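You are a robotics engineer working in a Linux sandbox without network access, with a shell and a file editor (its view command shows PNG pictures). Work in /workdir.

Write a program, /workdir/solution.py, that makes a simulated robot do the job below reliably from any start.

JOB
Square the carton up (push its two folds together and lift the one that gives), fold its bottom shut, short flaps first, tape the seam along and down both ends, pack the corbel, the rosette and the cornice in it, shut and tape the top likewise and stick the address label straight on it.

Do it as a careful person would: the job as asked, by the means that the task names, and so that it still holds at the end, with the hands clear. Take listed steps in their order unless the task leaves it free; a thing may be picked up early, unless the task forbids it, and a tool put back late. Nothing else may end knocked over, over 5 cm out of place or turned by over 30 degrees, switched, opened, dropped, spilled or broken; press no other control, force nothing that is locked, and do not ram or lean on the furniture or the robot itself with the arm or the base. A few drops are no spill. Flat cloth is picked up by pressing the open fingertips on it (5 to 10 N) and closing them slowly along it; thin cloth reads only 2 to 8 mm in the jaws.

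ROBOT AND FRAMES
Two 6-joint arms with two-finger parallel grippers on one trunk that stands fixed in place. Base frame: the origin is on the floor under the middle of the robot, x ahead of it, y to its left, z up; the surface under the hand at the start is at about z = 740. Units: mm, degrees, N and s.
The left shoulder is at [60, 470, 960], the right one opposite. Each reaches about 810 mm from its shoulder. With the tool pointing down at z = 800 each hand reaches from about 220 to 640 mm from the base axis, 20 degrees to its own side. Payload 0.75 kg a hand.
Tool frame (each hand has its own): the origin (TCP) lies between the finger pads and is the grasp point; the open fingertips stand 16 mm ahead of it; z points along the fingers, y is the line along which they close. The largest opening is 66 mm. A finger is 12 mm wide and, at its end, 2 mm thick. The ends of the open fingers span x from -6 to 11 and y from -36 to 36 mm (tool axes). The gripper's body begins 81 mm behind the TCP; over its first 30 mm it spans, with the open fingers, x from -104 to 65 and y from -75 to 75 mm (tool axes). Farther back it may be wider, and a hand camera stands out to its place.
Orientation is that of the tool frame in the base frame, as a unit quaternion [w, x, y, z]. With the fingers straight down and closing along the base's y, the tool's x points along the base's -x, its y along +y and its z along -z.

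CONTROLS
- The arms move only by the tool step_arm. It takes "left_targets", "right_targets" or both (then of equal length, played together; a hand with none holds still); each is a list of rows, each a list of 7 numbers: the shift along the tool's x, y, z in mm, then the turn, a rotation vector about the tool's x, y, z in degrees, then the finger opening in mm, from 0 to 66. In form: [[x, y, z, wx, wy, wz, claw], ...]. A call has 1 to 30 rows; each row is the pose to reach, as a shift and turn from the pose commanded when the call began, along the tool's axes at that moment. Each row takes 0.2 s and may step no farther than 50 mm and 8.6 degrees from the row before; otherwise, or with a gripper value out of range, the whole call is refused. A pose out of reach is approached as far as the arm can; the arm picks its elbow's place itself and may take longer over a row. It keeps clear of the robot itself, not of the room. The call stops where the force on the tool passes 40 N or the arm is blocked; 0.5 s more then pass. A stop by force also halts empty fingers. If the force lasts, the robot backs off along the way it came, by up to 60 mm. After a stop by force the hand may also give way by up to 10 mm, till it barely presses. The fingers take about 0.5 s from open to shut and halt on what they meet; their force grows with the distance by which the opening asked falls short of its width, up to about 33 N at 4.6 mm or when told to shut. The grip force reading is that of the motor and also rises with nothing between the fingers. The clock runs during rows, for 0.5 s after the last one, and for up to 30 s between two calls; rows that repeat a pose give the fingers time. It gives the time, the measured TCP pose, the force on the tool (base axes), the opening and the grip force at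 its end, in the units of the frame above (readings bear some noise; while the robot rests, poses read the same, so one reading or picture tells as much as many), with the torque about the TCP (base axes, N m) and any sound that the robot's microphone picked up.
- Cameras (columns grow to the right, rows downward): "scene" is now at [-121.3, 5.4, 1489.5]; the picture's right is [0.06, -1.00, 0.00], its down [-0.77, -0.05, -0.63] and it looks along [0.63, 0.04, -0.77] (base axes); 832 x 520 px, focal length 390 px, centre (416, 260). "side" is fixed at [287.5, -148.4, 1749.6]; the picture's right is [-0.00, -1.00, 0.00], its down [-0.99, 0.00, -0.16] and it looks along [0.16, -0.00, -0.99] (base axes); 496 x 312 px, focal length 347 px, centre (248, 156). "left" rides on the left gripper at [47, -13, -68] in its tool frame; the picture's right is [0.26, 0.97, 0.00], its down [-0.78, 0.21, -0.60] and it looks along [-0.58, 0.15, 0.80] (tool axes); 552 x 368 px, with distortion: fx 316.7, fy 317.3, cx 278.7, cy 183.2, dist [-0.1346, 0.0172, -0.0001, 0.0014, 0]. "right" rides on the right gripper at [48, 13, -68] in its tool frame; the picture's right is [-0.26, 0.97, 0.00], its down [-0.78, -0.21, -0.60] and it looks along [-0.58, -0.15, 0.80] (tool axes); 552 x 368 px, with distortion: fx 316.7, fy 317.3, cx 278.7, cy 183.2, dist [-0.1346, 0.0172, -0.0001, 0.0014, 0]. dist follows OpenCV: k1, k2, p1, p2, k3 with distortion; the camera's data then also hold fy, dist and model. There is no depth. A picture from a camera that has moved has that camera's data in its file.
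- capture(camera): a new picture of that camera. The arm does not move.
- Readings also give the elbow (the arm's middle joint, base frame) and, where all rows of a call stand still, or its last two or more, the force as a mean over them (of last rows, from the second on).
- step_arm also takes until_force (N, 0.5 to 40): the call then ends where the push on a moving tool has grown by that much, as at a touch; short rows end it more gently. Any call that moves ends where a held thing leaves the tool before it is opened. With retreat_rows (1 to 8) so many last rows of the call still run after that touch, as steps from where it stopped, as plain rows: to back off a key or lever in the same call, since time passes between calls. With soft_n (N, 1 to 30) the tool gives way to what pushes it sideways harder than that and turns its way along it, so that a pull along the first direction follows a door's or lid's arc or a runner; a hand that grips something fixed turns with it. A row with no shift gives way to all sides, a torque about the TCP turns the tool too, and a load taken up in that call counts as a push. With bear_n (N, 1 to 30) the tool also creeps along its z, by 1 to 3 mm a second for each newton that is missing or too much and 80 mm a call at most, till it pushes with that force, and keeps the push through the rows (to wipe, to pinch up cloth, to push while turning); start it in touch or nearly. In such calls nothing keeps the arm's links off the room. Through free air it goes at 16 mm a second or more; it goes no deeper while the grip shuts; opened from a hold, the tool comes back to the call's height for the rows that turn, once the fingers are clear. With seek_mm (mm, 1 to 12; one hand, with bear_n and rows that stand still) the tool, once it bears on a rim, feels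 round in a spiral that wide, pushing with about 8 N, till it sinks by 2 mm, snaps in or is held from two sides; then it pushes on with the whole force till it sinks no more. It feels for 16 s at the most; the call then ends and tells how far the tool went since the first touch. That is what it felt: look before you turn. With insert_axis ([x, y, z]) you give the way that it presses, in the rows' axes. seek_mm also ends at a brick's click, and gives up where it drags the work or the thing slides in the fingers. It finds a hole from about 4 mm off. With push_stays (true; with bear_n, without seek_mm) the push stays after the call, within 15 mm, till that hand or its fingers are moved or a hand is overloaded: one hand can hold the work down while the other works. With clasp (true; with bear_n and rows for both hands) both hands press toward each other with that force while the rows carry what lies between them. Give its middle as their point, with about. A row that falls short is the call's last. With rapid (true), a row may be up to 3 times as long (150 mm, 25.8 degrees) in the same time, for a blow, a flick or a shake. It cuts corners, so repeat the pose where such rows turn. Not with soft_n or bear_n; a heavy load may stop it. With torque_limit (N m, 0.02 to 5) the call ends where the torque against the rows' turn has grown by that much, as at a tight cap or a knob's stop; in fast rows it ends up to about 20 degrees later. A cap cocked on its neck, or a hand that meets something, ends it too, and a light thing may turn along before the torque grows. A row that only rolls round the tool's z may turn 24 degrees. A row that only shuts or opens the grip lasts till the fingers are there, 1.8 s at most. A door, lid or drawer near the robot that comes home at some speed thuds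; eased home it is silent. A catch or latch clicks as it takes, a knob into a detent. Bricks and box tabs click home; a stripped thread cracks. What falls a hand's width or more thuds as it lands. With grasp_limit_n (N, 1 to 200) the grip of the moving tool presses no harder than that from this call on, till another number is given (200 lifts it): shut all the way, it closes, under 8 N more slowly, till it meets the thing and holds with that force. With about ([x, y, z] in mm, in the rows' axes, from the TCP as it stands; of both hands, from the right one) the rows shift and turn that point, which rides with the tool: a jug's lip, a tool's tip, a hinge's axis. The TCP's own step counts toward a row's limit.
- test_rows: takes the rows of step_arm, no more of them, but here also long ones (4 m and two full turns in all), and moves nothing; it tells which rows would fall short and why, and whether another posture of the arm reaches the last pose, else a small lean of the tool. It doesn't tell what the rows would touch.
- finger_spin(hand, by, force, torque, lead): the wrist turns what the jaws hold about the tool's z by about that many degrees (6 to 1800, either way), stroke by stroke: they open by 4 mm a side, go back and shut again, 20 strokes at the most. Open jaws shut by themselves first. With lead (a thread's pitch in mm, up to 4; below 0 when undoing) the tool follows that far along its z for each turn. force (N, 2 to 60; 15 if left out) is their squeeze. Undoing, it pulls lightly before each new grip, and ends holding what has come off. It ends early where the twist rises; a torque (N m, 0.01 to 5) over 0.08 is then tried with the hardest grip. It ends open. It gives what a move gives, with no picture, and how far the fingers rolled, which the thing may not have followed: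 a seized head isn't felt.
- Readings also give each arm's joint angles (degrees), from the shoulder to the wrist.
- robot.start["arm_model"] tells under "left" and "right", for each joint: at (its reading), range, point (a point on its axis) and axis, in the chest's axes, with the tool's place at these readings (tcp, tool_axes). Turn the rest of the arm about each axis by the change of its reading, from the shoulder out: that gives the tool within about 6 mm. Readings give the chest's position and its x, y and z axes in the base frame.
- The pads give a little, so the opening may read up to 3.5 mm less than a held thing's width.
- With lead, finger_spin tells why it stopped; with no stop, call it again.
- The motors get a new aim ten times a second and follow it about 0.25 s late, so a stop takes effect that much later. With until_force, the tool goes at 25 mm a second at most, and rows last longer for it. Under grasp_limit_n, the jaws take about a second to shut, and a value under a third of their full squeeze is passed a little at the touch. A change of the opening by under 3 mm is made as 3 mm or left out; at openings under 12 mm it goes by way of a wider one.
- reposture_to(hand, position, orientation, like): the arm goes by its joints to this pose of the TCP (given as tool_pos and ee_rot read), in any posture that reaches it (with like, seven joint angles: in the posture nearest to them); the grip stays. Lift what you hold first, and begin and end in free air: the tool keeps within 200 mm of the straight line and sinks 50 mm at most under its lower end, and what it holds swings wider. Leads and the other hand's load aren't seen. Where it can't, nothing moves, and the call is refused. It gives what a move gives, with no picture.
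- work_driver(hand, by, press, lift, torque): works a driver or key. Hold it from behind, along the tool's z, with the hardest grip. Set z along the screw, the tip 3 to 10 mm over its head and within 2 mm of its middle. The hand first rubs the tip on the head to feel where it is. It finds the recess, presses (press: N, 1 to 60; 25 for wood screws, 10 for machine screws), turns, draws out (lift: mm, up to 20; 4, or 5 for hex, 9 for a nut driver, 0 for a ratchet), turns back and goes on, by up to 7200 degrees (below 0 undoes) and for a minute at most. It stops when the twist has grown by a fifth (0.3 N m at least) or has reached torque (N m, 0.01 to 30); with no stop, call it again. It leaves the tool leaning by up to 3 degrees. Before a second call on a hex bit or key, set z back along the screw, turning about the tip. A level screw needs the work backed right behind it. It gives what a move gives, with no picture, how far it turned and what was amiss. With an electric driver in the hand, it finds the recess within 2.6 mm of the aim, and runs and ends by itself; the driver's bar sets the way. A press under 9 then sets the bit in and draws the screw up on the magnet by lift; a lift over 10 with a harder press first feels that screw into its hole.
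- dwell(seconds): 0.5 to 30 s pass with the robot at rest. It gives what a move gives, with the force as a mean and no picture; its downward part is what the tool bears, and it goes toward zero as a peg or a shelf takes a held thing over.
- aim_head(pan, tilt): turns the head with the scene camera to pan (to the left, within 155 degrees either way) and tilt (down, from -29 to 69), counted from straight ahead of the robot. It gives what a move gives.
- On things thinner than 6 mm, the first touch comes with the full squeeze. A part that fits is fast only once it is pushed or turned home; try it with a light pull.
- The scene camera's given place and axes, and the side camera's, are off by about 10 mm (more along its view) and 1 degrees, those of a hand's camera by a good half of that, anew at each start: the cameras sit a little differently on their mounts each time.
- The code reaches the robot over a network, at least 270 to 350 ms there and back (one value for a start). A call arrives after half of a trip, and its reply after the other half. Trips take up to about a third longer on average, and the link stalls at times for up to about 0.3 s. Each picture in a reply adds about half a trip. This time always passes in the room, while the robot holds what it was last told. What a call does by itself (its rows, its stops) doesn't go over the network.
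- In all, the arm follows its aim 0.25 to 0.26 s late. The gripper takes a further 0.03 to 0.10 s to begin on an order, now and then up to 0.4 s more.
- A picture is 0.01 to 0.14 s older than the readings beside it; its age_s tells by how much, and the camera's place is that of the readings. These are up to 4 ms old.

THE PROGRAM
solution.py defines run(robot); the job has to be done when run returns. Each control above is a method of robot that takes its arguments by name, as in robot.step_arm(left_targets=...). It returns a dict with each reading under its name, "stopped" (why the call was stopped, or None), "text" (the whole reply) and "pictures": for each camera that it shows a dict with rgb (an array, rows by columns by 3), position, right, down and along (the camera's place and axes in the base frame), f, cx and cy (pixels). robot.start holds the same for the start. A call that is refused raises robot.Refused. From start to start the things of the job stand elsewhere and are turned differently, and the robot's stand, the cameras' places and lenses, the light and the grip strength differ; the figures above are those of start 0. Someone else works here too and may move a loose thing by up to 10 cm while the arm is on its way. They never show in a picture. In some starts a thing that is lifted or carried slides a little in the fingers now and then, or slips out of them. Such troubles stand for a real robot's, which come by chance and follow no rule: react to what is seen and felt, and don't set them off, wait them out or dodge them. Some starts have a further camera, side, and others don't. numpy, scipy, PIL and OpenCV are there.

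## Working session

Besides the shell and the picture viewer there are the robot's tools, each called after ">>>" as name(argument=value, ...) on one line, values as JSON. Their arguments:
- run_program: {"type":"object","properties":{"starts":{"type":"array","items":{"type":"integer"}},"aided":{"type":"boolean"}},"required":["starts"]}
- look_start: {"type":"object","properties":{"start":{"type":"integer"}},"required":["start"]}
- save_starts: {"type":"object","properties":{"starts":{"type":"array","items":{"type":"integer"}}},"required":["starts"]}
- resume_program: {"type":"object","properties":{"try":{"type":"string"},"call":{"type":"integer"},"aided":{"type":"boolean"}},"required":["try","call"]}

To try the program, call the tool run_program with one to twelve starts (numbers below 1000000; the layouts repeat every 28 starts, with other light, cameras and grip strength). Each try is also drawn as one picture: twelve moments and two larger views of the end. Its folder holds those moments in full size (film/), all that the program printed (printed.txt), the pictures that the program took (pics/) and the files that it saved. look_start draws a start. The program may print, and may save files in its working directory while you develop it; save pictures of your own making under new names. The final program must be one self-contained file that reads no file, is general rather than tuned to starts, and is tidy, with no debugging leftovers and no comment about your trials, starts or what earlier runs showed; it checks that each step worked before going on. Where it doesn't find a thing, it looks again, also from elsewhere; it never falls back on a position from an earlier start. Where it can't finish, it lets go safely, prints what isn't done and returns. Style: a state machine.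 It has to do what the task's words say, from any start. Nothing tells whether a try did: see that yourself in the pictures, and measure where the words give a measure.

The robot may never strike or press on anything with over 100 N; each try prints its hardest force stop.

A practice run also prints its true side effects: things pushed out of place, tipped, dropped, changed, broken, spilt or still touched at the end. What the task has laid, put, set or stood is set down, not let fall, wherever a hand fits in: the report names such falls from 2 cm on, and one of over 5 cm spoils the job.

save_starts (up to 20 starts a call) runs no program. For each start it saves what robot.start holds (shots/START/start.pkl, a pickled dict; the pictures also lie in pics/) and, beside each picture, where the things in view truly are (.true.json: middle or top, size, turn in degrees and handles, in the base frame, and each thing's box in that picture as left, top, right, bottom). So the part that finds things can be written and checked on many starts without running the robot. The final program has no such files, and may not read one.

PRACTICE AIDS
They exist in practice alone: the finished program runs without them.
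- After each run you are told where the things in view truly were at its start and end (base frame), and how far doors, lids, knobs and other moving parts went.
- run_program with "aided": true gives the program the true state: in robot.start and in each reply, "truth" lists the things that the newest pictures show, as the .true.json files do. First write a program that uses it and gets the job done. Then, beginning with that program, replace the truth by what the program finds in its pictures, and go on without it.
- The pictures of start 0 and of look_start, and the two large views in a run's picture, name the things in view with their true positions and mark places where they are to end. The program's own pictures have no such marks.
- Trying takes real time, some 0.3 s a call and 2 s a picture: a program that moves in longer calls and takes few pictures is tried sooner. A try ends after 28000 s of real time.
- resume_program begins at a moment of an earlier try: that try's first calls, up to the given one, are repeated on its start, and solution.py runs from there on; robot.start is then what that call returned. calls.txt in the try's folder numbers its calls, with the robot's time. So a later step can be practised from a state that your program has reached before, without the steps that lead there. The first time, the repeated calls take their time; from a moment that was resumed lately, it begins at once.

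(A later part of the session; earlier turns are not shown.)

```bash
cd /workdir; cat src/eyes.py src/ways.py src/shapes.py src/space.py
```

```text
# How each thing's colour differs from the table's: mean and spread of brightness, red over green, green over blue.
TINTS = {"carton": [((0.35, 0.22, 0.38), (0.5, 0.12, 0.17))], "corbel": [((0.85, -0.05, 0.0), (0.3, 0.13, 0.16))],
         "rosette": [((0.6, 0.24, 0.04), (0.35, 0.09, 0.13))], "cornice": [((0.3, 0.2, 0.72), (0.55, 0.13, 0.2))],
         "gun": [((-0.35, 1.0, 0.23), (0.6, 0.25, 0.2)), ((-0.05, 0.46, 0.95), (0.6, 0.15, 0.25))],
         "label": [((0.85, 0.03, 0.08), (0.35, 0.15, 0.16))]}
# Each thing's shape, the headings at which its plan is tried, and the turns that the plan does not tell apart.
SOUGHT = {"carton": (FLAT, range(-45, 50, 5), (0,)), "gun": (GUN, range(0, 360, 10), (0,)),
          "cornice": (CORNICE, range(0, 180, 12), (0, 180)), "rosette": (ROSETTE, range(0, 90, 15), (0,)),
          "corbel": (CORBEL, range(0, 180, 12), (0, 180)), "label": (LABEL, range(-135, -40, 10), (0,))}


def lever(d):
    """Turns a twist about one point into the same motion about a point that lies d from it."""
    A = np.eye(6)
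    A[:3, 3:] = np.radians(np.cross(np.eye(3), d)).T
    return A


def along(R):
    return np.kron(np.eye(2), R)


def lying(shift, angle, height=0.7):
    """The covariance of a thing that lies level."""
    return np.diag(vec(shift, shift, height, 0.3, 0.3, angle) ** 2)


class Chart:
    """A level of the work area as a view shows it from above, in colours that count from the table's."""

    STEP = 4.0

    def __init__(self, view, z, blockers):
        self.xs, self.ys = np.arange(-40.0, 800.0, self.STEP), np.arange(-720.0, 300.0, self.STEP)
        self.points = np.stack([*np.meshgrid(self.xs, self.ys, indexing="ij"), np.full((len(self.xs), len(self.ys)), z)], -1)
        camera, eye = view.camera, view.camera.T[:3, 3]
        rays = self.points.reshape(-1, 3) - eye
        clear = (nearest(blockers, eye, rays) > 1) & (rays @ camera.T[:3, 2] > 0.5 * np.linalg.norm(rays, axis=1))
        self.seen = (camera.sample(self.points, view.free) > 0.5) & clear.reshape(self.points.shape[:2])
        tints = camera.sample(self.points, view.log) @ np.float32([[1 / 3, 1, 0], [1 / 3, -1, 1], [1 / 3, 0, -1]])
        x, y = self.points[..., 0], self.points[..., 1]
        table = tints[self.seen & (x > 300) & (x < 660) & (y > -250)]
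        table = table if len(table) > 50 else tints.reshape(-1, 3)
        usual = np.median(table[table[:, 2] <= np.percentile(table[:, 2], 40)], axis=0)
        for _ in range(4):
            usual = np.average(table, 0, np.exp(-0.5 * (((table - usual) / (0.4, 0.08, 0.1)) ** 2).sum(1)) + 1e-12)
        self.tints = tints - usual

    def likeness(self, name):
        return np.max([np.exp(-0.3 * (((self.tints - m) / s) ** 2).sum(-1)) for m, s in TINTS[name]], axis=0)

    def near_edge(self):
        """Where the table begins: a step in brightness all along it, or else under the robot's deck."""
        seen = self.seen[6:] & self.seen[:-6] & (self.ys > -600)
        step = self.tints[6:, :, 0] - self.tints[:-6, :, 0]
        rise = [np.percentile(s[k], 35) if k.sum() > 40 and x < 420 else 0.0 for x, s, k in zip(self.xs[3:], step, seen)]
        return self.xs[3 + np.argmax(np.convolve(rise, np.ones(5), "same"))] if max(rise) > 0.35 else 190.0

    def places(self, name, shape, headings, count=5):
        """Where, and how turned, the shape's plan covers the thing's colour best, with none of it around."""
        like = np.float32((self.likeness(name) - 0.3) * self.seen)
        corners = np.vstack([s.corners for s in shape.solids])[:, :2]
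        half = int(np.linalg.norm(corners, axis=1).max() / self.STEP) + 6
        scores = []
        for heading in headings:
            plan = np.zeros((2 * half + 1,) * 2, np.uint8)
            for s in shape.at(placed(0, 0, 0, heading)):
                cv2.fillConvexPoly(plan, cv2.convexHull(np.int32(np.rint(s.corners[:, 1::-1] / self.STEP)) + half), 1)
            ring = cv2.dilate(plan, np.ones((11, 11), np.uint8)) - cv2.dilate(plan, np.ones((3, 3), np.uint8))
            inside, around_it = [cv2.filter2D(image, -1, np.float32(k / k.sum()), borderType=cv2.BORDER_CONSTANT)
                                 for image, k in ((like, plan), (np.maximum(like, 0), ring))]
            scores.append(inside - 0.8 * around_it)
        best, turned = np.max(scores, axis=0), np.argmax(scores, axis=0)
        for _ in range(count):
            i, j = np.unravel_index(np.argmax(best), best.shape)
            if best[i, j] > 0.03:
                yield self.xs[i], self.ys[j], headings[turned[i, j]], float(best[i, j])
            best[max(i - 10, 0):i + 11, max(j - 10, 0):j + 11] = -1


class Eyes:
    """One Kalman filter for where the things are and for how far the cameras and hands are off."""

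    SLOTS = ("scene", "left", "right", "glance", "carton", "corbel", "rosette", "cornice", "gun", "label")

    def __init__(self, rig):
        self.rig, self.places, self.shapes, self.mounts, self.view = rig, {}, {}, {}, None
        self.slot = {name: slice(6 * i, 6 * i + 6) for i, name in enumerate(self.SLOTS)}
        self.errors = {name: np.zeros(6) for name in self.SLOTS[:4]}
        self.P = np.eye(6 * len(self.SLOTS))
        self.reset("scene", np.diag(vec(9, 9, 14, 1.0, 1.0, 1.0) ** 2))
        for hand in SIDE:
            self.reset(hand, np.diag(vec(3, 3, 3.5, 3, 3, 3) ** 2))

    def reset(self, name, covariance):
        k = self.slot[name]
        self.P[k], self.P[:, k] = 0, 0
        self.P[k, k] = covariance

    def expect(self, name, T, covariance, shape=None):
        self.places[name], self.shapes[name] = T, shape or self.shapes[name]
        self.reset(name, covariance)

    def loosen(self, name, covariance):
        self.P[self.slot[name], self.slot[name]] += covariance

    def forget(self, name):
        self.places.pop(name, None)

    def relax(self, hand):
        """Drops the part of a hand's correction that holds only near its last look."""
        self.rig.arms[hand].correct(self.errors[hand])

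    def calibrate(self, hand, camera):
        """Finds where a hand's camera sits from how it sees the open fingers."""
        arm = self.rig.arms[hand]
        camera.T = inv(arm.reading) @ camera.T
        eye = pose(camera.T[:3, 3])
        fingers = Shape([s.moved(inv(eye)) for s in finger_solids(arm.opening)], DARK, 0.0)
        fit = Fit(View(camera), fingers, eye, np.diag(vec(5, 4, 6, 0.4, 0.4, 0.4) ** 2))
        self.mounts[hand] = eye @ inv(fit.T) @ camera.T
        return fit.quality > 0.7

    def glance(self, source):
        """Takes a picture and masks the robot in it."""
        camera, arms = self.rig.look(source), self.rig.arms
        hiding = [s for hand, arm in arms.items() if hand != source for s in arm_solids(arm)]
        self.source, self.errors["glance"] = source, np.zeros(6)
        self.reset("glance", np.diag((vec(3, 3, 2.5, 0.6, 0.6, 0.5) * (1.0 if source in arms else 0.2)) ** 2))
        if source in arms:
            self.relax(source)
            camera.T = arms[source].at @ self.mounts[source]
            hiding += [s.moved(arms[source].at) for s in finger_solids(arms[source].opening, 1.5, 85.0)]
        self.mounted = camera.T
        self.place_camera(camera)
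        self.view = View(camera, hiding)

    def place_camera(self, camera):
        error = self.errors[self.source] + self.errors["glance"]
        if self.source in SIDE:
            arm = self.rig.arms[self.source]
            arm.correct(error)
            camera.T = arm.at @ self.mounts[self.source]
        else:
            camera.T = self.mounted @ nudged(np.eye(4), error)

    def sensitivity(self, name):
        """How the twist by which a thing appears off depends on each error."""
        H, p = np.zeros((6, len(self.P))), self.places[name][:3, 3]
        if self.source in SIDE:
            A = lever(p - self.rig.arms[self.source].at[:3, 3])
        else:
            A = lever(p - self.view.camera.T[:3, 3]) @ along(self.view.camera.T[:3, :3])
        H[:, self.slot[name]], H[:, self.slot[self.source]], H[:, self.slot["glance"]] = np.eye(6), -A, -A
        return H

    def blockers(self, but=None):
        others = {name: T for name, T in self.places.items() if name != but}
        fixed = [ROBOT_DECK] + [FEEDER.moved(T) for name, T in others.items() if name == "label"]
        return fixed + [s for name, T in others.items() for s in self.shapes[name].at(T)]

    def fit(self, name, draws=3000):
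        H = self.sensitivity(name)
        spread = H @ self.P @ H.T + np.diag(vec(1, 1, 1, 0.3, 0.3, 0.5) ** 2)
        return Fit(self.view, self.shapes[name], self.places[name], spread, self.blockers(name), draws)

    def take(self, name, fit):
        H, noise = self.sensitivity(name), np.diag(vec(0.8, 0.8, 0.8, 0.4, 0.4, 0.5) ** 2)
        gain = self.P @ H.T @ np.linalg.inv(np.eye(6) + fit.known @ (H @ self.P @ H.T + noise))
        change = gain @ (fit.known + np.linalg.inv(fit.spread)) @ fit.twist
        self.P -= gain @ fit.known @ H @ self.P
        self.P = (self.P + self.P.T) / 2
        for key in self.errors:
            self.errors[key] = self.errors[key] + change[self.slot[key]]
        for key in self.places:
            self.places[key] = nudged(self.places[key], change[self.slot[key]])
        self.place_camera(self.view.camera)

    def spot(self, name, quality=0.48, widely=True):
        """Whether the last picture shows a thing about where it is expected; its place is then refined."""
        fit, sure = self.fit(name), self.P.copy()
        if widely and fit.quality < 0.7 and fit.count > 5:
            self.loosen(name, lying(9, 4, 1.5))
            wide = self.fit(name, 5000)
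            if wide.quality > max(fit.quality + 0.05, quality) and wide.count > fit.count:
                fit = wide
            else:
                self.P = sure
        found = fit.quality > quality and fit.count > 14
        if found:
            self.take(name, fit)
        return found

    def look(self, source, *names):
        self.glance(source)
        return [name for name in names if name in self.places and self.spot(name)]

    def align(self, hand, name):
        """Corrects a hand's place by a thing whose own place is known, if its camera shows enough of it."""
        self.glance(hand)
        return self.spot(name, 0.5, False)

    def search(self, name, foot):
        """Looks for a thing all over the last picture, with its origin at the height foot."""
        shape, headings, turns = SOUGHT[name]
        self.forget(name)
        top = foot + 0.75 * max(s.corners[:, 2].max() for s in shape.solids)
        blockers, fits = self.blockers(), []
        for x, y, heading, score in Chart(self.view, top, blockers).places(name, shape, headings):
            for extra in turns:
                fit = Fit(self.view, shape, placed(x, y, foot, heading + extra), lying(7, 7, 8), blockers, 1000)
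                fits.append((fit.score + score, fit))
            if max(f.quality for _, f in fits) > 0.7:
                break
        if fits:
            fit = max(fits, key=lambda f: f[0])[1]
            eye, p = self.view.camera.T[:3, 3], fit.T[:3, 3]
            p = eye + (p - eye) * (foot - eye[2]) / (p[2] - eye[2])
            self.expect(name, placed(*p, heading_of(fit.T)), lying(8, 5), shape)
            if self.spot(name, 0.7 if name == "label" else 0.62):
                return True
        self.forget(name)
        return False


def by_joints(arm, start, end):
    """The path on which the joints turn evenly from one posture to another."""
    n = math.ceil(np.abs((end - start) * vec(2, 2, 1.5, 1, 1, 1)).max() / 5.01 + 1e-6)
    return [nudged(forward(arm.hand, start + (end - start) * s)[0], arm.bias) for s in np.linspace(0, 1, n + 1)[1:]]


def around(hand, A, B):
    """The two level paths round the shoulder on which the tool turns about the vertical, and little else."""
    S, M = shoulder(hand), B[:3, :3] @ A[:3, :3].T
    yaw = math.degrees(math.atan2(M[1, 0] - M[0, 1], M[0, 0] + M[1, 1]))
    rest = rotvec(turn(EZ, -yaw) @ M)
    ends = [vec(np.hypot(*(T[:2, 3] - S[:2])), bearing(hand, T[:3, 3]), T[2, 3]) for T in (A, B)]
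    for yaw in (yaw, yaw - math.copysign(360, yaw)):
        path, steps = [], max(gap(A, B)[0] / 28, abs(yaw) / 5.8, np.linalg.norm(rest) / 5.8, 1)
        for u in np.linspace(0, 1, math.ceil(steps) + 1)[1:]:
            r, a, z = ends[0] * (1 - u) + ends[1] * u
            path.append(pose(vec(*(S[:2] + r * vec(*cs(a))), z), turn(EZ, yaw * u) @ from_rotvec(rest * u) @ A[:3, :3]))
        yield path


def stretch(arm, T):
    """How far the wrist is from the shoulder."""
    T = arm.as_read(T)
    return np.linalg.norm(T[:3, 3] - HAND * T[:3, 2] - shoulder(arm.hand))


def at_ease(arm, T, spare=6.0):
    """Whether the arm reaches T with its wrist bent down and with so many degrees to spare."""
    if stretch(arm, T) > 602 - 2 * spare:
        return False
    q = posture(arm.hand, arm.as_read(T))
    return margin(q) > spare and q[4] > 10 + 1.3 * spare


def easiest(arm, point):
    """The fingertips at a point, leaning away from the shoulder no more than the arm's length asks."""
    for lean in range(12, 50):
        T = tip(point, aim(bearing(arm.hand, point), lean))
        if stretch(arm, T) < 575 + 0.3 * lean:
            return T
    raise Trouble(f"the {arm.hand} hand cannot reach {np.round(point)}")


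def lifted(arm, T, height):
    """A pose raised, and drawn toward the shoulder where the arm would else be too short."""
    T = raised(T, height)
    wrist = T[:3, 3] - HAND * T[:3, 2] - shoulder(arm.hand)
    over = math.hypot(*wrist[:2]) - math.sqrt(max(580 ** 2 - wrist[2] ** 2, 1))
    return shifted(T, -max(over, 0) * unit(wrist * (1, 1, 0))) if height > 0 else T


class Ways:
    """Takes a hand through free air, round the room, the things that the eyes know of and the other arm."""

    def __init__(self, rig, eyes):
        self.rig, self.eyes, self.edge, self.back = rig, eyes, 190.0, 655.0

    def obstacles(self, hand, but=None):
        room = [block((self.edge, 1100), (-800, 1100), (500, TABLE)), block((-200, -90), (-70, 70), (800, 1600)),
                block((self.back, 1100), (-320, 1100), (TABLE, TABLE + 340)), block((-200, 1100), (-900, -700), (0, 2000)),
                block((self.edge + 90, 1100), (270, 1100), (TABLE, TABLE + 70))]
        return room + self.eyes.blockers(but) + (arm_solids(self.rig.other(hand), 0.0) if hand else [])

    def room(self, hand, poses, opening, solids, fingers=True):
        """The distance of the hand and what it holds from the solids at each pose."""
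        points = np.vstack([BODY, fingers_at(opening), self.rig.arms[hand].cargo]) if fingers else BODY
        return clearance(np.array([apply(T, points) for T in poses]), solids)

    def routes(self, arm, T, end):
        """Paths from where the arm is to the posture end at T, the low ones first."""
        hand, heights = arm.hand, [tip_of(P)[2] for P in (arm.want, T)]
        level = max(heights) - np.array(heights)
        uneven = sorted(itertools.product((0, 60, 130), repeat=2), key=sum)
        for lifts in [level, level + 45, uneven[0], level + 90, level + 150, level + 220] + uneven[1:]:
            A, B = (lifted(arm, P, lift) for P, lift in zip((arm.want, T), lifts))
            up, down = dense([arm.want, A], 28), dense([T, B], 28)
            (m0, rise), (m1, fall) = (follow(hand, map(arm.as_read, p), q) for p, q in ((up, arm.q_want), (down, end)))
            if min(m0, m1) > 0:
                for path in around(hand, A, B):
                    least, angles = follow(hand, map(arm.as_read, path), rise[-1])
                    if least > 2 and np.abs(angles[-1] - fall[-1]).max() < 1:
                        yield up + path + down[-2::-1] + [T]
                yield up + by_joints(arm, rise[-1], fall[-1]) + down[-2::-1] + [T]

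    def transit(self, hand, T, grip=None, speed=170.0, within=1.5):
        """Goes to T on the lowest way that is free."""
        arm = self.rig.arms[hand]
        self.eyes.relax(hand)
        opening, solids, end = max(arm.opening, grip or 0), self.obstacles(hand), posture(hand, arm.as_read(T))
        if margin(end) < 0:
            raise Trouble(f"the {hand} hand cannot reach {np.round(tip_of(T))}")
        best, way = -np.inf, None
        for path in self.routes(arm, T, end):
            path = [arm.want] + path
            room = self.room(hand, path, opening, solids)
            run = np.cumsum([0] + [np.dot(gap(A, B), (1, 2)) for A, B in zip(path, path[1:])])
            spare = (room - np.minimum(32, np.minimum(room[0] + 0.15 * run, room[-1] + 0.15 * (run[-1] - run)))).min()
            if spare > best + 3:
                best, way = spare, path[1:]
            if best > -8:
                break
        if best < -26:
            raise Trouble(f"there is no free way for the {hand} hand")
        grip = arm.grip if grip is None else grip
        self.rig.go(**{hand: way}, speed=speed, within=within, grips={hand: max(grip, arm.grip)})
        arm.grip = grip


WARM, PALE, PINK, DARK = (1.0, 0.0, -0.8), (0.5, 0.3, 0.2), (1.2, -0.6, -0.3), (-0.33, -0.34, -0.33)


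def finger_solids(opening, grow=0.0, length=70.0):
    def ring(side, d):
        x0, x1 = -1.75 - 0.354 * d - grow, 7.78 + 0.203 * d + grow
        inner, outer = opening / 2 - 1.09 + 0.096 * d - grow, opening / 2 + 0.4 + 0.43 * d + grow
        return [(x, side * y, 16.0 - d) for x, y in ((x0, inner), (x1, inner), (x1, outer), (x0, outer))]
    return [Solid(ring(side, -grow), ring(side, length)) for side in (-1, 1)]


def extruded(profile, y):
    return Solid(*[[(x, side, z) for x, z in profile] for side in y])


CORBEL = Shape([block((-42.5, -34), (-24, 24), (0, 50)),
                extruded([(-34, 0), (-5, 0), (-5, 37), (-17, 46.5), (-26, 46), (-34, 42)], (-21, 21)),
                extruded([(-5, 0), (10, 0), (10, 28), (-5, 37)], (-21, 21)),
                extruded([(10, 0), (42.5, 0), (42.5, 19), (30, 24), (10, 28)], (-21, 21))], PALE, doubt=0.6)
CORNICE = Shape([block((-55, 55), (-22, 22), (0, 18.5)), block((-54.5, 54.5), (5, 22), (18.5, 34))]
                + [block((x - 6.5, x + 6.5), (-14.5, 5), (18.5, 29)) for x in range(-42, 43, 21)], WARM)
ROSETTE = Shape([block((-26, 26), (-26, 26), (0, 21))], PINK)
FLAT = Shape([block((-48, 48), (-30, 181.5), (0, 3)), block((-124, 124), (-27, 177), (0, 3)),
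              block((-120, 120), (-177, -33), (0, 3)), block((-44, 44), (30, 181.5), (6, 9)),
              block((-120, 120), (33, 178), (6, 9)), block((-48, 48), (-180.5, 30), (7.5, 10.5)),
              block((-124, 124), (-177, 28), (7.5, 10.5))], WARM, 0.3)
LABEL = Shape([block((-38, 38), (-57, 57), (-0.3, 0))], PALE, 0.0)
FEEDER = block((-62, 62), (-36, 88), (-75, -2))
HANDLE = [(24, -16), (38, -16), (42, -12), (42, 12), (38, 16), (24, 16), (20, 12), (20, -12)]
GUN = Shape([drum(-104.5, 58, 54, (-24, 24), 24), Solid(*[[(x, y, z) for y, z in HANDLE] for x in (-296, -164)]),
             drum(0, 0, 12, (-24, 24), 10)], (1.0, -0.4, -0.6), 0.4, 0.3)
ITEMS = {"corbel": CORBEL, "rosette": ROSETTE, "cornice": CORNICE}
ROBOT_DECK = block((-130, 190), (-700, 700), (790, DECK - 1))
UPRIGHT, SHUT = (0, 0, 0, 0), (90, 90, 90, 90)


def carton(upper, lower, skew=0.0):
    """The opened carton about its middle. For each end, the angles of its flaps at -s, +s, +n and -n."""
    solids = []
    for k, (heading, out, wide, high) in enumerate(((180, 105, 75, 44), (0, 105, 75, 44), (90, 75, 105, 48), (-90, 75, 105, 48))):
        wall = pose(out * vec(*cs(heading), 0), turn(EZ, heading))
        solids.append(block((-1.5, 1.5), (-wide - 1.5, wide + 1.5), (-high, high)).moved(wall))
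        for end, angle in ((1, upper[k]), (-1, lower[k])):
            flap = block((-1.5, 1.5), (3 - wide, wide - 3), (0, 76 * end))
            solids.append(flap.moved(wall @ pose(end * high * EZ, turn(EY, -end * angle))))
    shear = np.eye(4)
    shear[:2, 1] = cs(skew)[::-1]
    return Shape([s.moved(shear) for s in solids], WARM, 0.5, 0.3)


def arm_solids(arm, grow=7.0):
    joints = forward(arm.hand, arm.q)[1]
    boxes = (((-22, 22), (-75, 75), (-135, -81)), ((-105, 0), (-25, 25), (-149, -98)),
             ((0, 65), (-28, 28), (-100, -59)), ((-35, 35), (-38, 38), (-233, -135)))
    hand = [block(*[(a - grow, b + grow) for a, b in box]) for box in boxes] + finger_solids(arm.opening, 0.6 * grow, 95.0)
    return [rod(joints[0] - 130 * EZ, joints[0], 63 + grow), rod(joints[0], joints[2], 68 + grow),
            rod(joints[2], joints[3], 48 + grow)] + [s.moved(arm.at) for s in hand]


TABLE, DECK = 740.0, 833.0


def cs(degrees):
    return math.cos(math.radians(degrees)), math.sin(math.radians(degrees))


def tip(point, R):
    """The tool pose that has the middle between the fingertips at a point."""
    return pose(np.asarray(point, float) - 16.0 * R[:, 2], R)


def tip_of(T):
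    return T[:3, 3] + 16.0 * T[:3, 2]


def raised(T, height):
    return shifted(T, height * EZ)


def heading_of(T):
    return math.degrees(math.atan2(T[1, 0], T[0, 0]))


def placed(x, y, z, heading):
    return pose(vec(x, y, z), turn(EZ, heading))


def bearing(hand, point):
    d = point - shoulder(hand)
    return math.degrees(math.atan2(d[1], d[0]))


def lattice(x, y, z, step=19.0):
    """Points on the faces of a box."""
    axes = [np.linspace(a, b, max(2, math.ceil(abs(b - a) / step) + 1)) for a, b in (x, y, z)]
    P = np.stack(np.meshgrid(*axes, indexing="ij"), -1).reshape(-1, 3)
    return P[((P == P.min(0)) | (P == P.max(0))).any(1)]


BODY = np.vstack([lattice((-22, 22), (-75, 75), (-135, -81)), lattice((-104, -66), (-24, 24), (-137, -98)),
                  lattice((28, 65), (-28, 28), (-100, -81)), lattice((40, 54), (-21, 21), (-75, -61)),
                  lattice((-32, 32), (-32, 32), (-225, -135), 32.0)])


def fingers_at(opening):
    """Points on the outer corners of both fingers, in the tool frame."""
    return np.array([(a * (6 + 0.3 * d), b * (opening / 2 + 2 + 0.27 * d), 16.0 - d)
                     for d in (0, 8, 16, 30, 45, 60, 80) for a in (-1, 0, 1) for b in (-1, 1)])


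OPEN_FINGERS = fingers_at(66)


def clearance(points, solids):
    """For each set of points, its least distance from the solids."""
    return np.min([(points @ s.normals.T - s.offsets).max(-1).min(-1) for s in solids] + [np.full(len(points), 1e3)], axis=0)


def swing(angle, radius, off):
    """How far inward of its hinge and how high a point is that stands off the outer face of a folding flap."""
    c, s = cs(angle)
    return radius * s - off * c, radius * c + off * s


class Frame:
    """Coordinates on a thing: s along its heading, n to the left of that, z up from a level on it."""

    def __init__(self, foot, level=0.0):
        self.heading = heading_of(foot)
        self.T = placed(*(foot[:3, 3] + level * EZ), self.heading)

    def point(self, s, n, z):
        return apply(self.T, vec(s, n, z))

    def vector(self, s, n, z):
        return self.T[:3, :3] @ vec(s, n, z)

    def tip(self, s, n, z, heading=0.0, lean=0.0, roll=0.0, tilt=0.0):
        """Fingertips at a point; a tilt tips the fingers to the left of their heading."""
        h = self.heading + heading
        return tip(self.point(s, n, z), turn(vec(*cs(h), 0), tilt) @ aim(h, lean, roll))
```

```bash
cd /workdir; cat src/dev.py; cat st.sh lg.sh; for r in runs/081_start{7,2}; do echo "#### $r"; grep -n "tape_bottom" $r/trace.txt | head -2; done; tail -n 32 runs/081_start7/trace.txt | cut -c1-230
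```

```text
import pickle, os, time, sys, glob, traceback
from PIL import Image, ImageDraw
np.set_printoptions(precision=1, suppress=True, linewidth=200)
_LOG = open('log.txt', 'w')
def say(*a):
    print(*a, file=_LOG, flush=True)
def ints(v): return '(' + ' '.join(str(int(round(x))) for x in v) + ')'

class Spy:
    """Counts calls and keeps the newest truth."""
    def __init__(self, robot, n=0):
        self.r, self.n, self.start, self.Refused = robot, n, robot.start, robot.Refused
        self.truth = {}
        self.note(robot.start)
    def note(self, rep):
        for t in rep.get('truth') or []:
            self.truth[t['name']] = dict(t, n=self.n)
    def __getattr__(self, name):
        def f(**kw):
            self.n += 1
            rep = getattr(self.r, name)(**kw)
            self.note(rep)
            if rep.get('stopped'): say('   STOP', self.n, [l[:95] for l in rep['text'].split('\n') if 'stopped' in l], where())
            for l in rep['text'].split('\n'):
                if 'sound' in l or 'heard' in l and 'rip' not in l or 'short' in l: say('   ', self.n, l[:200], where())
            return rep
        return f
def where():
    return ' '.join(f'{f.name}:{f.lineno}' for f in traceback.extract_stack() if JOB0 < f.lineno < JOB1 and f.filename == HERE and f.name != 'step')
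HERE = where.__code__.co_filename
_src = open(HERE).read().split('\n')
JOB0 = [i for i, l in enumerate(_src) if l.startswith('REST = ')][0]; JOB1 = [i for i, l in enumerate(_src) if l.startswith('import pickle, os')][0]

def carton_state(spy):
    t = spy.truth
    c = t.get('carton', {})
    s = f"c{ints(c.get('centre',[]))} y{c.get('yaw')} t{c.get('tilt')}{'' if c.get('n')==spy.n else '?'} "
    k = 'carton left wall'
    if k in t: s += f"L={t[k]['now']:.0f}{'' if t[k]['n']==spy.n else '?'} "
    for e in ('bottom', 'top'):
        s += e[0] + '['
        for w in ('left', 'right', 'front', 'back'):
            k = f'carton {w} {e} flap'
            s += (f"{t[k]['now']:.0f}{'' if t[k]['n']==spy.n else '?'} " if k in t else '- ')
        s = s[:-1] + '] '
    if 'address label' in t and LABELLOG: a=t['address label']; s=f"label{ints(a['centre'])} y{a['yaw']} t{a['tilt']} {a['foot_top_z']}{'' if a['n']==spy.n else '?'} "+s[:24]
    return s
LABELLOG=[]
def show(rig, tag, cams=('scene',)):
    for c in cams: rig.look(c)
    say(f'#{rig.robot.n} {tag}:', carton_state(rig.robot), '|', *[f"{h[0]} e{ints(a.at[:3,3]-a.want[:3,3])} F{ints(a.force)}" for h, a in rig.arms.items()])

def true_place(spy, name, T, shape):
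    t = spy.truth; key = {'gun': 'red tape gun', 'label': 'address label', 'address': 'address label'}.get(name, name)
    if key not in t: return None
    a = t[key]; old = '' if a['n'] == spy.n else '?'
    if name == 'carton':
        if shape is FLAT: return vec(*(vec(*a['centre'][:2]) + 75 * vec(*cs(a['yaw']))), 740), wrap(a['yaw'] + 90 - heading_of(T)), old
        b = t.get('carton back wall')
        if b is None: return None
        return (vec(*a['centre']) + b['centre']) / 2, wrap(a['yaw'] - heading_of(T), 180), old + ('' if b['n'] == spy.n else '?')
    if name == 'gun': G = gun_true(spy, T); return G[:3, 3], gap(G, T)[1], old
    return vec(*a['centre'][:2], a['foot_top_z'][0] + (key == 'address label')), wrap(a['yaw'] - heading_of(T), 90 if name == 'rosette' else 360), old

_fit, _spot, _glance = Eyes.fit, Eyes.spot, Eyes.glance
OV = {}
def fit_logged(self, name, *a):
    f = _fit(self, name, *a)
    if not a or f.quality > OV['fit'].quality + 0.05: OV['fit'] = f
    return f
def spot_logged(self, name, *a, **k):
    before = self.places[name]; ok = _spot(self, name, *a, **k); f = OV['fit']; T = self.places[name]; spy = self.rig.robot
    tr = true_place(spy, name, T, self.shapes[name])
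    if len(f.outline.local) > 5:
        say(f"  {spy.n} {self.source[0]} {name} {'ok' if ok else 'NO'} q{f.quality:.2f} n{f.count:.0f} at{ints(T[:3,3])} h{heading_of(T):.0f} tw{ints(f.twist)}" + (f" err{ints(T[:3,3]-tr[0])} {-tr[1]:.0f}{tr[2]}" if tr else '') + (' ' + carton_state(spy) if name == 'carton' and self.shapes[name] is not FLAT else ''))
        d = ImageDraw.Draw(OV['im']); o = f.outline
        o.place(T if ok else f.T); off, s, sh = f.view.edges(o, f.shape, 2)
        for p, k, e in zip(o.pixels + .5, s, off): d.rectangle([p[0]-.5, p[1]-.5, p[0]+.4, p[1]+.4], fill=((0, 255, 0) if ok else (255, 255, 0)) if k > .4 and abs(e) < 1.5 else (255, 0, 0))
        OV['im'].save(OV['name'], quality=90)
    return ok
def glance_logged(self, source):
    _glance(self, source)
    OV['im'] = Image.fromarray((255 * (self.view.camera.rgb / 255.) ** 0.7).astype(np.uint8)); OV['name'] = f'ov_{self.rig.robot.n:04d}_{source}.jpg'
    OV['im'].save(OV['name'], quality=90)
    pickle.dump((plain(self, {}), self.view.camera.__dict__, self.view.free > 0, self.rig.robot.truth), open(f'eye_{self.rig.robot.n:04d}.pkl', 'wb'))
Eyes.fit, Eyes.spot, Eyes.glance = fit_logged, spot_logged, glance_logged

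def plain(o, memo):
    for k, v in globals().items():
        if v is o and isinstance(o, (Shape, Solid)): return ('__global', k)
    if isinstance(o, dict): return {k: plain(v, memo) for k, v in o.items()}
    if isinstance(o, list): return [plain(v, memo) for v in o]
    if type(o).__name__ in ('Spy', 'View', 'Fake'): return None
    if type(o).__name__ in globals() and hasattr(o, '__dict__'):
        if id(o) in memo: return ('__ref', id(o))
        memo[id(o)] = 1
        return ('__obj', type(o).__name__, id(o), {k: plain(v, memo) for k, v in o.__dict__.items() if k != 'reply'})
    return o
def unplain(o, memo):
    if isinstance(o, dict): return {k: unplain(v, memo) for k, v in o.items()}
    if isinstance(o, list): return [unplain(v, memo) for v in o]
    if isinstance(o, tuple) and o and isinstance(o[0], str):
        if o[0] == '__global': return globals()[o[1]]
        if o[0] == '__ref': return memo[o[1]]
        if o[0] == '__obj':
            x = memo[o[2]] = object.__new__(globals()[o[1]]); x.__dict__.update(unplain(o[3], memo)); return x
    return o
def mark(job, name=None):
    n = job.rig.robot.n
    pickle.dump((plain(job, {}), job.rig.robot.truth), open(f'mark_{n:04d}.pkl', 'wb'))
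    say(f'== {n} t{job.rig.clock:.0f} {name or job.state}'); print('==', n, job.state, file=_TR, flush=True)
def resume(robot, spec=None):
    """Finds the mark that matches the moment at which the program is started."""
    st = robot.start; found = []
    for f in sorted(glob.glob(f'/workdir/runs/{spec or "*"}*/mark_0*.pkl'))[::-1]:
        p, truth = pickle.load(open(f, 'rb')); r = p[3]['rig'][3]
        if abs(r['clock'] - st['clock']) < 4 and all(np.abs(r[h][3]['reading'][:3, 3] - st[h + '_tool_pos']).max() < 1.0 for h in SIDE):
            found.append((abs(r['clock'] - st['clock']), -len(found), f, p, truth))
    _, _, f, p, truth = min(found, key=lambda x: (round(x[0], 1), -x[1]))
    job = unplain(p, {}); job.rig.robot = Spy(robot, int(f[-8:-4])); job.rig.robot.truth = {**truth, **job.rig.robot.truth}
    new = Job(Spy(robot))
    for a, b in ((job, new), (job.left, new.left), (job.right, new.right), (job.eyes, new.eyes), (job.ways, new.ways), (job.rig, new.rig)):
        for k, v in b.__dict__.items(): a.__dict__.setdefault(k, v)
    job.rig.read(st); say('resumed', f); return job
def drive(robot, until=None, spec=None, most=80, state=None):
    job = resume(robot, spec) if robot.start['clock'] > 1 else Job(Spy(robot))
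    JOBS[:] = [job]; job.state = state or job.state
    try:
        for _ in range(most):
            if job.state in (None, until) or not hasattr(job, job.state): break
            job.step(); job.rig.wait(0.5); mark(job)
    except Exception as e:
        for c in ('left', 'right', 'scene'): job.eyes.glance(c)
        say('  end', carton_state(job.rig.robot))
        say('TROUBLE', repr(e), ' '.join(f'{f.name}:{f.lineno}' for f in traceback.extract_tb(e.__traceback__)[2:]))
    say('bias', *[f'{h} {job.eyes.errors[h].round(1)}' for h in ('scene', 'left', 'right')], 'cpu', round(time.process_time()))
    return job
_take = Job.take
def take_logged(self, name, g):
    say('  take', name, g.hand, 'end', g.end, 'shift', g.shift, 'askew', g.askew, 'lean', g.lean, 'tilt', g.tilt); r = _take(self, name, g)
    say('  opening', self.rig.arms[g.hand].opening); return r
Job.take = take_logged
_touch = Rig.touch
def touch_logged(self, hand, T, push, *a, **k):
    r = _touch(self, hand, T, push, *a, **k); arm = self.arms[hand]
    say('  touch', self.robot.n, hand, r, 'at-T', ints(arm.at[:3, 3] - T[:3, 3]), 'tip', ints(tip_of(arm.at)), 'bias', ints(arm.bias), 'F', ints(arm.force)); return r
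Rig.touch = touch_logged
def gun_true(spy, guess):
    from scipy.optimize import least_squares
    t = spy.truth['red tape gun']; c = vec(*t['centre']); d = vec(*t['handles'][0]) - c
    def res(w):
        Rm = guess[:3, :3] @ from_rotvec(w); a = Rm[:, 0]
        return np.r_[Rm @ vec(-93.7, -17.7, 0) - d, 2 * (math.degrees(math.acos(np.clip(Rm[2, 2], -1, 1))) - t['tilt']),
                     2 * math.hypot(a[0], a[1]) * wrap(math.degrees(math.atan2(a[1], a[0])) - t['yaw']) * (abs(a[2]) < 0.9), 0.01 * w]
    return pose(c, guess[:3, :3] @ from_rotvec(least_squares(res, np.zeros(3)).x)) @ pose(vec(140.5, -49.5, 0))
TRACE = {}
JOBS = []
_TR = open('trace.txt', 'w')
_move, _fingers, _settle = Rig.move, Rig.fingers, Rig.settle
def traced(rig, hands, extra=''):
    names = [f.name for f in traceback.extract_stack()]
    if not JOBS: return
    cams = [c for k, c in TRACE.items() if k in names and not {'transit', 'touch', 'rest', 'settle'} & set(names)]
    job = JOBS[0]; F = inv(job.rim().T) if 'carton' in job.eyes.places and job.state not in ('survey', 'clear_table', 'lay_out', 'square_up', 'wedge', 'take_label') else np.eye(4)
    sounds = ' '.join(l[6:].strip() for l in rig.reply.get('text', '').split('\n') if l.startswith('heard:'))
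    for c in cams[0] if cams else (): rig.look(c)
    out = []
    for h in hands:
        a = rig.arms[h]; p = a.point if a.point.any() else 16 * EZ
        out.append(f"{h[0]} w{ints(apply(F, apply(a.want, p)))} e{ints(F[:3,:3] @ (apply(a.at, p) - apply(a.want, p)))} P{ints(F[:3,:3] @ a.push)} F{ints(F[:3,:3] @ a.force)} o{a.opening:.0f}")
    state = carton_state(rig.robot) if cams and cams[0] else ''
    if state and job.right.point.any() and 'red tape gun' in rig.robot.truth:
        R = job.right; G = gun_true(rig.robot, R.at @ inv(job.gun_hold)); k = F @ G; g = inv(G) @ R.at
        state = f"true{ints(k[:3,3])} psi{math.degrees(math.atan2(k[0,0],-k[2,0])):.0f} hold{ints(g[:3,3])}{ints(rotvec(g[:3,:3]@aim(180).T))} " + state[:22]
    print(rig.robot.n, ' '.join(where().split()[-2:]), extra, *out, sounds, state, file=_TR, flush=True)
def move_logged(self, left=None, right=None, *a, **k):
    r = _move(self, left, right, *a, **k); traced(self, [h for h, p in (('left', left), ('right', right)) if p is not None], 'STOP' if r else ''); return r
def fingers_logged(self, hand, *a, **k):
    r = _fingers(self, hand, *a, **k); traced(self, [hand], f'op{r}'); return r
def settle_logged(self, *hands, **k):
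    n = self.robot.n; _settle(self, *hands, **k)
    if self.robot.n > n: traced(self, hands, 'settled')
Rig.move, Rig.fingers, Rig.settle = move_logged, fingers_logged, settle_logged
#!/bin/bash
# st.sh N: last state and trouble of the newest N runs
cd /workdir; for d in $(ls -d runs/* | tail -${1:-6}); do echo "$d $(grep '^==' $d/log.txt | tail -1) stops:$(grep -c STOP $d/log.txt)"; grep -E "TROUBLE|^  *failed" $d/log.txt | cut -c1-${W:-200}; done
#!/bin/bash
# lg.sh RUN [from-call] [exclude regex]: terse logs of a run
cd /workdir; for d in $(ls -d runs/${1}*); do echo "#### $d"; awk -v f=${2:-0} 'f==0{p=1} /^== /{if($2>=f)p=1} p||/TROUBLE|STOP/' $d/log.txt | grep -Ev "${3:-zzzz}" | cut -c1-${W:-190}; tail -3 $d/printed.txt; done
#### runs/081_start7
180:== 269 tape_bottom
189:281 tape_bottom:1818 tape:1764  r w(264 14 172) e(1 -6 8) P(0 0 0) F(15 14 0) o22  
#### runs/081_start2
190:== 293 tape_bottom
200:309 tape_bottom:1818 tape:1764  r w(264 14 172) e(0 -10 -13) P(0 0 0) F(-12 -10 -10) o22  
277 tape:1763 take_gun:1691  r w(327 -221 -29) e(0 -5 6) P(0 0 0) F(-8 -7 -4) o22  
278 tape:1763 take_gun:1692 op21.6 r w(327 -221 -29) e(0 -4 6) P(0 0 0) F(-7 -5 -3) o22  
279 tape:1763 take_gun:1694  r w(323 -227 61) e(-1 -5 10) P(0 0 0) F(1 1 -8) o22  
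281 tape_bottom:1818 tape:1764  r w(264 14 172) e(1 -6 8) P(0 0 0) F(15 14 0) o22  
284 tape_bottom:1818 tape:1764 settled r w(264 14 172) e(-1 0 -2) P(0 0 0) F(-6 -6 -6) o22  
287 tape_bottom:1818 tape:1767  r w(140 0 -24) e(-1 -4 -1) P(0 0 0) F(14 11 -3) o22  
290 tape_bottom:1818 tape:1767 settled r w(140 0 -24) e(3 -1 -2) P(0 0 0) F(-12 -8 -7) o22  
292 feel:1737 roll:1729  r w(121 0 -27) e(-4 -1 2) P(-4 0 0) F(15 11 -3) o22  true(128 4 -27) psi-28 hold(-196 34 -4)(1 -47 -2) c(423 -77 863) y141.0 
296 feel:1737 roll:1729  r w(121 0 -27) e(-5 -4 3) P(-5 0 0) F(8 2 -8) o22 rip true(126 2 -27) psi-27 hold(-196 34 -5)(1 -48 -3) c(423 -77 863) y141.0 
298 lay:1752 roll:1729  r w(121 2 -3) e(-3 -2 4) P(-5 0 0) F(8 3 -8) o22 rip true(123 5 4) psi-26 hold(-193 37 -5)(0 -48 -3) c(423 -77 863) y141.0 
300 over_edge:1759 roll:1729  r w(121 2 10) e(-30 2 16) P(-5 0 0) F(-10 -9 -8) o22  true(96 9 26) psi-31 hold(-196 34 -5)(0 -48 -3) c(423 -77 863) y141.0 
302 tape:1772 roll:1729  r w(92 2 10) e(3 -2 3) P(0 0 0) F(11 11 -2) o22  true(97 3 13) psi-25 hold(-197 34 -5)(2 -48 -3) c(423 -77 863) y141.0 
304 tape:1773 roll:1729  r w(92 2 23) e(-1 -1 5) P(0 0 0) F(5 12 1) o22  true(92 5 27) psi1 hold(-200 31 -5)(1 -48 -2) c(424 -77 863) y141.0 
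306 feel:1737 roll:1729  r w(90 2 14) e(1 -6 1) P(0 0 -4) F(4 6 1) o22  true(90 1 14) psi1 hold(-201 31 -5)(2 -48 -1) c(424 -77 863) y141.0 
310 feel:1737 roll:1729  r w(88 4 14) e(0 -10 0) P(0 0 -5) F(-2 -5 -8) o22 rip true(87 -3 14) psi2 hold(-201 32 -5)(2 -48 -1) c(424 -77 863) y141.0 
312 lay:1752 roll:1729  r w(40 7 14) e(5 -6 -1) P(0 0 -5) F(3 8 3) o22 rip true(43 -3 13) psi-4 hold(-200 32 -5)(4 -47 -2) c(424 -77 863) y141.0 
313 tape_bottom:1818 tape:1778  l w(-60 0 28) e(-2 0 -4) P(0 0 0) F(-6 3 1) o55  
314 tape_bottom:1818 tape:1779  l w(-55 52 30) e(-1 1 -1) P(0 0 0) F(-10 1 1) o0  
315 tape_bottom:1818 tape:1780  l w(-55 52 13) e(1 1 -1) P(0 0 -6) F(3 0 16) o0  
316 tape_bottom:1818 tape:1780  l w(-55 52 10) e(1 1 2) P(0 0 -6) F(-3 1 16) o0  
317 tape_bottom:1818 tape:1780  l w(-55 52 12) e(1 1 0) P(0 0 -6) F(0 0 15) o0  
318 tape_bottom:1818 tape:1780  l w(-55 52 12) e(1 3 0) P(0 0 -13) F(-5 0 27) o0  
320 feel:1737 roll:1729  r w(40 7 14) e(0 -7 0) P(0 0 -5) F(2 6 3) o22  true(38 -5 14) psi-5 hold(-201 32 -5)(5 -47 -3) c(429 -71 864) y141.0 
322 lay:1752 roll:1729  r w(0 7 14) e(4 -4 3) P(0 0 -5) F(0 9 6) o22 rip, rip true(2 0 15) psi7 hold(-203 30 -6)(1 -47 0) c(429 -70 864) y141.0 
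324 feel:1737 roll:1729  r w(0 7 14) e(4 -3 3) P(0 0 -5) F(1 8 7) o22  true(2 0 15) psi7 hold(-203 30 -5)(1 -46 0) c(429 -70 864) y141.0 
326 lay:1752 roll:1729  r w(-42 5 14) e(8 -1 1) P(0 0 -5) F(3 -6 0) o22 rip true(-34 -3 15) psi14 hold(-204 28 -6)(2 -46 -1) c(429 -70 864) y141.0 
328 feel:1737 roll:1729  r w(-42 5 14) e(7 -1 1) P(0 0 -5) F(3 -6 0) o22  true(-33 -3 15) psi14 hold(-204 29 -6)(1 -46 -1) c(429 -70 864) y141.0 
330 lay:1752 roll:1729  r w(-82 3 14) e(7 -2 1) P(0 0 -5) F(4 -6 0) o22  true(-73 -4 14) psi20 hold(-206 27 -6)(0 -46 0) c(429 -70 864) y141.0 
332 feel:1737 roll:1729  r w(-42 3 14) e(-5 -3 0) P(0 0 -6) F(-3 8 7) o22  true(-45 -8 14) psi13 hold(-205 29 -6)(1 -45 -1) c(429 -70 864) y141.0 
334 lay:1752 roll:1729  r w(-82 3 14) e(11 -3 0) P(0 0 -6) F(3 -5 3) o22  true(-70 -6 14) psi20 hold(-205 28 -6)(1 -46 0) c(429 -70 864) y141.0 
336 feel:1737 roll:1729  r w(-42 3 14) e(-6 -3 0) P(0 0 -8) F(-4 7 9) o22  true(-48 -7 14) psi12 hold(-204 29 -5)(0 -45 0) c(429 -70 864) y141.0 
338 lay:1752 roll:1729  r w(-82 3 14) e(10 -4 1) P(0 0 -8) F(4 -5 5) o22  true(-69 -9 14) psi21 hold(-206 28 -6)(1 -45 -1) c(429 -70 864) y141.0 
```

```bash
cd /workdir; f() { awk -v a=$2 '$1+0>=a' runs/081_start$1/trace.txt | grep -E "roll:|tape:" | sed -E 's/(tape_bottom|feel|lay|over_edge|tape|roll):[0-9]+ ?/\1 /g; s/ roll //; s/ o2[0-9]//; s/ hold\([^)]*\)/ /; s/ y-?[0-9.]+ *$//' | head -${3:-40} | cut -c1-150; }; echo 2; f 2 315 60 | tail -22; echo 4; f 4 290 | tail -16; echo 26; f 26 320| tail -16
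```

```text
2
341 tape_bottom tape  l w(-55 52 27) e(3 0 0) P(0 0 -6) F(0 -1 14) o0  
342 tape_bottom tape  l w(-55 52 27) e(3 0 0) P(0 0 -13) F(4 -1 29) o0  
344 feel r w(40 3 14) e(0 -5 -2) P(0 0 -5) F(3 4 5)  true(28 -11 15) psi-5 (2 -39 1) c(429 -76 864)
346 lay r w(0 4 14) e(10 1 6) P(0 0 -5) F(1 6 13) rip, rip true(-12 -7 15) psi7 (4 -39 3) c(429 -76 864)
348 feel r w(0 4 14) e(10 1 6) P(0 0 -5) F(2 5 12)  true(-12 -7 15) psi7 (4 -39 3) c(429 -76 864)
350 lay r w(-42 2 14) e(20 1 5) P(0 0 -5) F(4 -3 8) rip, rip true(-44 -12 15) psi15 (3 -38 2) c(429 -76 864)
352 feel r w(-42 2 14) e(20 1 5) P(0 0 -5) F(3 -4 8)  true(-43 -12 15) psi16 (2 -38 2) c(429 -76 864)
354 lay r w(-82 0 14) e(22 0 4) P(0 0 -5) F(4 -5 5) rip true(-80 -15 15) psi23 (4 -38 1) c(429 -76 864)
356 feel r w(-82 0 14) e(22 1 4) P(0 0 -5) F(4 -3 6)  true(-79 -16 15) psi23 (3 -38 1) c(429 -76 864)
358 over_edge r w(-98 0 14) e(20 1 1) P(0 0 -5) F(5 -5 4) rip true(-95 -18 16) psi25 (5 -38 0) c(429 -76 864)
360 over_edge r w(-107 0 14) e(20 0 1) P(0 0 -5) F(5 -5 4)  true(-104 -19 16) psi25 (5 -38 0) c(429 -76 864)
362 over_edge r w(-116 0 14) e(1 -6 -14) P(0 0 -5) F(2 -4 -4)  true(-133 -26 0) psi21 (5 -37 0) c(429 -76 864)
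364 tape r w(-132 0 -17) e(4 7 3) P(0 0 0) F(9 -7 -3)  true(-135 -4 -23) psi64 (4 -40 0) c(429 -76 864)
365 tape_bottom tape settled r w(-132 0 -17) e(-2 1 -3) P(0 0 0) F(-10 6 -6)  
369 tape r w(-130 0 -17) e(4 6 3) P(0 0 0) F(9 -6 -2)  true(-132 5 -23) psi64 (5 -40 0) c(429 -76 864)
371 feel r w(-121 0 -17) e(5 6 -3) P(4 0 0) F(-15 9 -8)  true(-124 7 -32) psi63 (5 -40 2) c(429 -76 864)
373 feel r w(-121 -3 -17) e(4 6 -3) P(5 0 0) F(-17 8 -7) rip true(-124 3 -39) psi60 (6 -40 4) c(429 -76 864)
375 lay r w(-121 -4 -39) e(2 6 2) P(5 0 0) F(-7 1 0)  true(-124 0 -58) psi59 (6 -39 5) c(429 -76 864)
377 feel r w(-121 -4 -17) e(8 5 -7) P(7 0 0) F(-5 3 -11)  true(-123 -6 -52) psi57 (5 -37 7) c(429 -76 864)
379 lay r w(-121 -5 -39) e(3 7 2) P(7 0 0) F(-8 0 1)  true(-123 -6 -68) psi55 (6 -36 8) c(429 -76 864)
381 feel r w(-121 -5 -17) e(5 5 -9) P(8 0 0) F(-9 2 -11)  true(-123 -8 -58) psi54 (6 -36 9) c(429 -76 864)
383 lay r w(-121 -5 -39) e(2 7 1) P(8 0 0) F(-9 1 2)  true(-124 -7 -73) psi53 (5 -36 10) c(429 -76 864)
4
320 tape_bottom tape  l w(-55 52 7) e(-1 1 3) P(0 0 -6) F(-5 0 20) o0  
321 tape_bottom tape  l w(-55 52 10) e(-1 1 0) P(0 0 -6) F(-2 0 17) o0  
322 tape_bottom tape  l w(-55 52 10) e(-1 1 0) P(0 0 -13) F(-1 0 30) o0  
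324 feel r w(40 4 14) e(3 -8 0) P(0 0 -5) F(3 5 2)  true(36 -6 14) psi-5 (-3 -44 0) c(430 -78 864)
326 lay r w(0 6 14) e(1 -3 -1) P(0 0 -5) F(2 10 3) rip true(-11 2 15) psi6 (-1 -44 0) c(430 -78 864)
328 feel r w(0 6 14) e(1 -3 -1) P(0 0 -5) F(1 9 3)  true(-10 1 15) psi6 (-1 -44 0) c(430 -78 864)
330 lay r w(-42 5 14) e(-1 -5 0) P(0 0 -5) F(3 -7 -7) rip true(-57 2 15) psi12 (-2 -45 0) c(430 -78 864)
332 feel r w(-42 5 14) e(-1 -5 0) P(0 0 -5) F(2 -7 -6)  true(-57 2 15) psi12 (-2 -45 0) c(430 -78 864)
334 lay r w(-82 5 14) e(-3 -4 1) P(0 0 -5) F(5 -7 -6) rip, rip true(-101 5 15) psi17 (-3 -45 1) c(430 -78 864)
336 feel r w(-82 5 14) e(-3 -4 1) P(0 0 -5) F(4 -7 -4)  true(-101 5 15) psi17 (-3 -45 1) c(430 -78 864)
338 over_edge r w(-98 4 14) e(-6 -5 -5) P(0 0 -5) F(5 -8 -8)  true(-121 0 10) psi19 (-1 -44 0) c(430 -78 864)
340 over_edge r w(-107 4 14) e(-5 -6 -3) P(0 0 -5) F(7 -8 -8)  true(-127 0 11) psi19 (-1 -45 0) c(430 -78 864)
342 over_edge r w(-116 4 14) e(-4 -7 -5) P(0 0 -5) F(6 -8 -8)  true(-139 0 10) psi18 (0 -45 1) c(430 -78 864)
344 over_edge r w(-125 4 14) e(-3 -5 -4) P(0 0 -5) F(6 -8 -10)  true(-145 1 11) psi19 (-1 -45 0) c(430 -78 864)
346 over_edge r w(-134 4 14) e(-4 -5 -5) P(0 0 -5) F(7 -7 -9)  true(-156 1 10) psi18 (-1 -45 0) c(430 -78 864)
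348 over_edge r w(-143 4 14) e(-3 -5 -5) P(0 0 -5) F(6 -8 -9)  true(-162 1 10) psi19 (-1 -45 0) c(430 -78 864)
26
344 tape_bottom tape  l w(-55 52 16) e(1 -2 0) P(0 0 -13) F(0 -2 30) o0  
346 feel r w(40 5 14) e(2 -8 -1) P(0 0 -5) F(2 4 0) rip true(34 -4 14) psi-5 (5 -43 -3) c(428 -70 864)
348 lay r w(0 7 14) e(2 -3 0) P(0 0 -5) F(2 9 4) rip true(-7 12 15) psi6 (-1 -45 -1) c(429 -70 864)
350 feel r w(0 7 14) e(2 -3 0) P(0 0 -5) F(1 8 4)  true(-9 12 15) psi6 (-2 -45 0) c(429 -70 864)
352 lay r w(-42 5 14) e(-1 -3 0) P(0 0 -5) F(2 -7 -6) rip true(-53 9 15) psi12 (0 -45 0) c(429 -70 864)
354 feel r w(-42 5 14) e(0 -3 0) P(0 0 -5) F(2 -6 -5)  true(-53 9 15) psi12 (0 -45 0) c(429 -69 864)
356 lay r w(-82 4 14) e(-3 -4 0) P(0 0 -5) F(4 -7 -6)  true(-95 7 15) psi18 (-1 -44 0) c(429 -69 864)
358 feel r w(-42 4 14) e(-5 -3 0) P(0 0 -6) F(-4 9 6) rip, rip true(-58 8 14) psi11 (0 -44 0) c(429 -69 864)
360 lay r w(-82 3 14) e(1 -4 0) P(0 0 -6) F(5 -6 -3) rip true(-91 7 15) psi18 (-1 -45 -1) c(429 -69 864)
362 feel r w(-82 3 14) e(1 -3 0) P(0 0 -5) F(4 -6 -6)  true(-91 7 15) psi18 (0 -45 -1) c(429 -69 864)
364 over_edge r w(-98 3 14) e(-7 -3 -1) P(0 0 -5) F(5 -7 -7)  true(-116 8 14) psi19 (-1 -45 0) c(429 -69 864)
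366 over_edge r w(-107 3 14) e(-5 -5 -5) P(0 0 -5) F(5 -9 -8)  true(-123 5 10) psi19 (0 -45 -1) c(429 -69 864)
368 over_edge r w(-116 3 14) e(-5 -4 -4) P(0 0 -5) F(6 -8 -8)  true(-131 6 11) psi19 (0 -45 -1) c(429 -69 864)
370 over_edge r w(-125 3 14) e(-5 -4 -4) P(0 0 -5) F(6 -8 -9)  true(-142 5 11) psi19 (1 -45 -1) c(429 -69 864)
372 over_edge r w(-134 3 14) e(-6 -5 -4) P(0 0 -5) F(6 -8 -8)  true(-151 5 11) psi19 (1 -45 -1) c(429 -69 864)
374 over_edge r w(-143 3 14) e(-6 -4 -3) P(0 0 -5) F(7 -8 -8)  true(-161 5 11) psi19 (1 -45 -1) c(429 -69 864)
```

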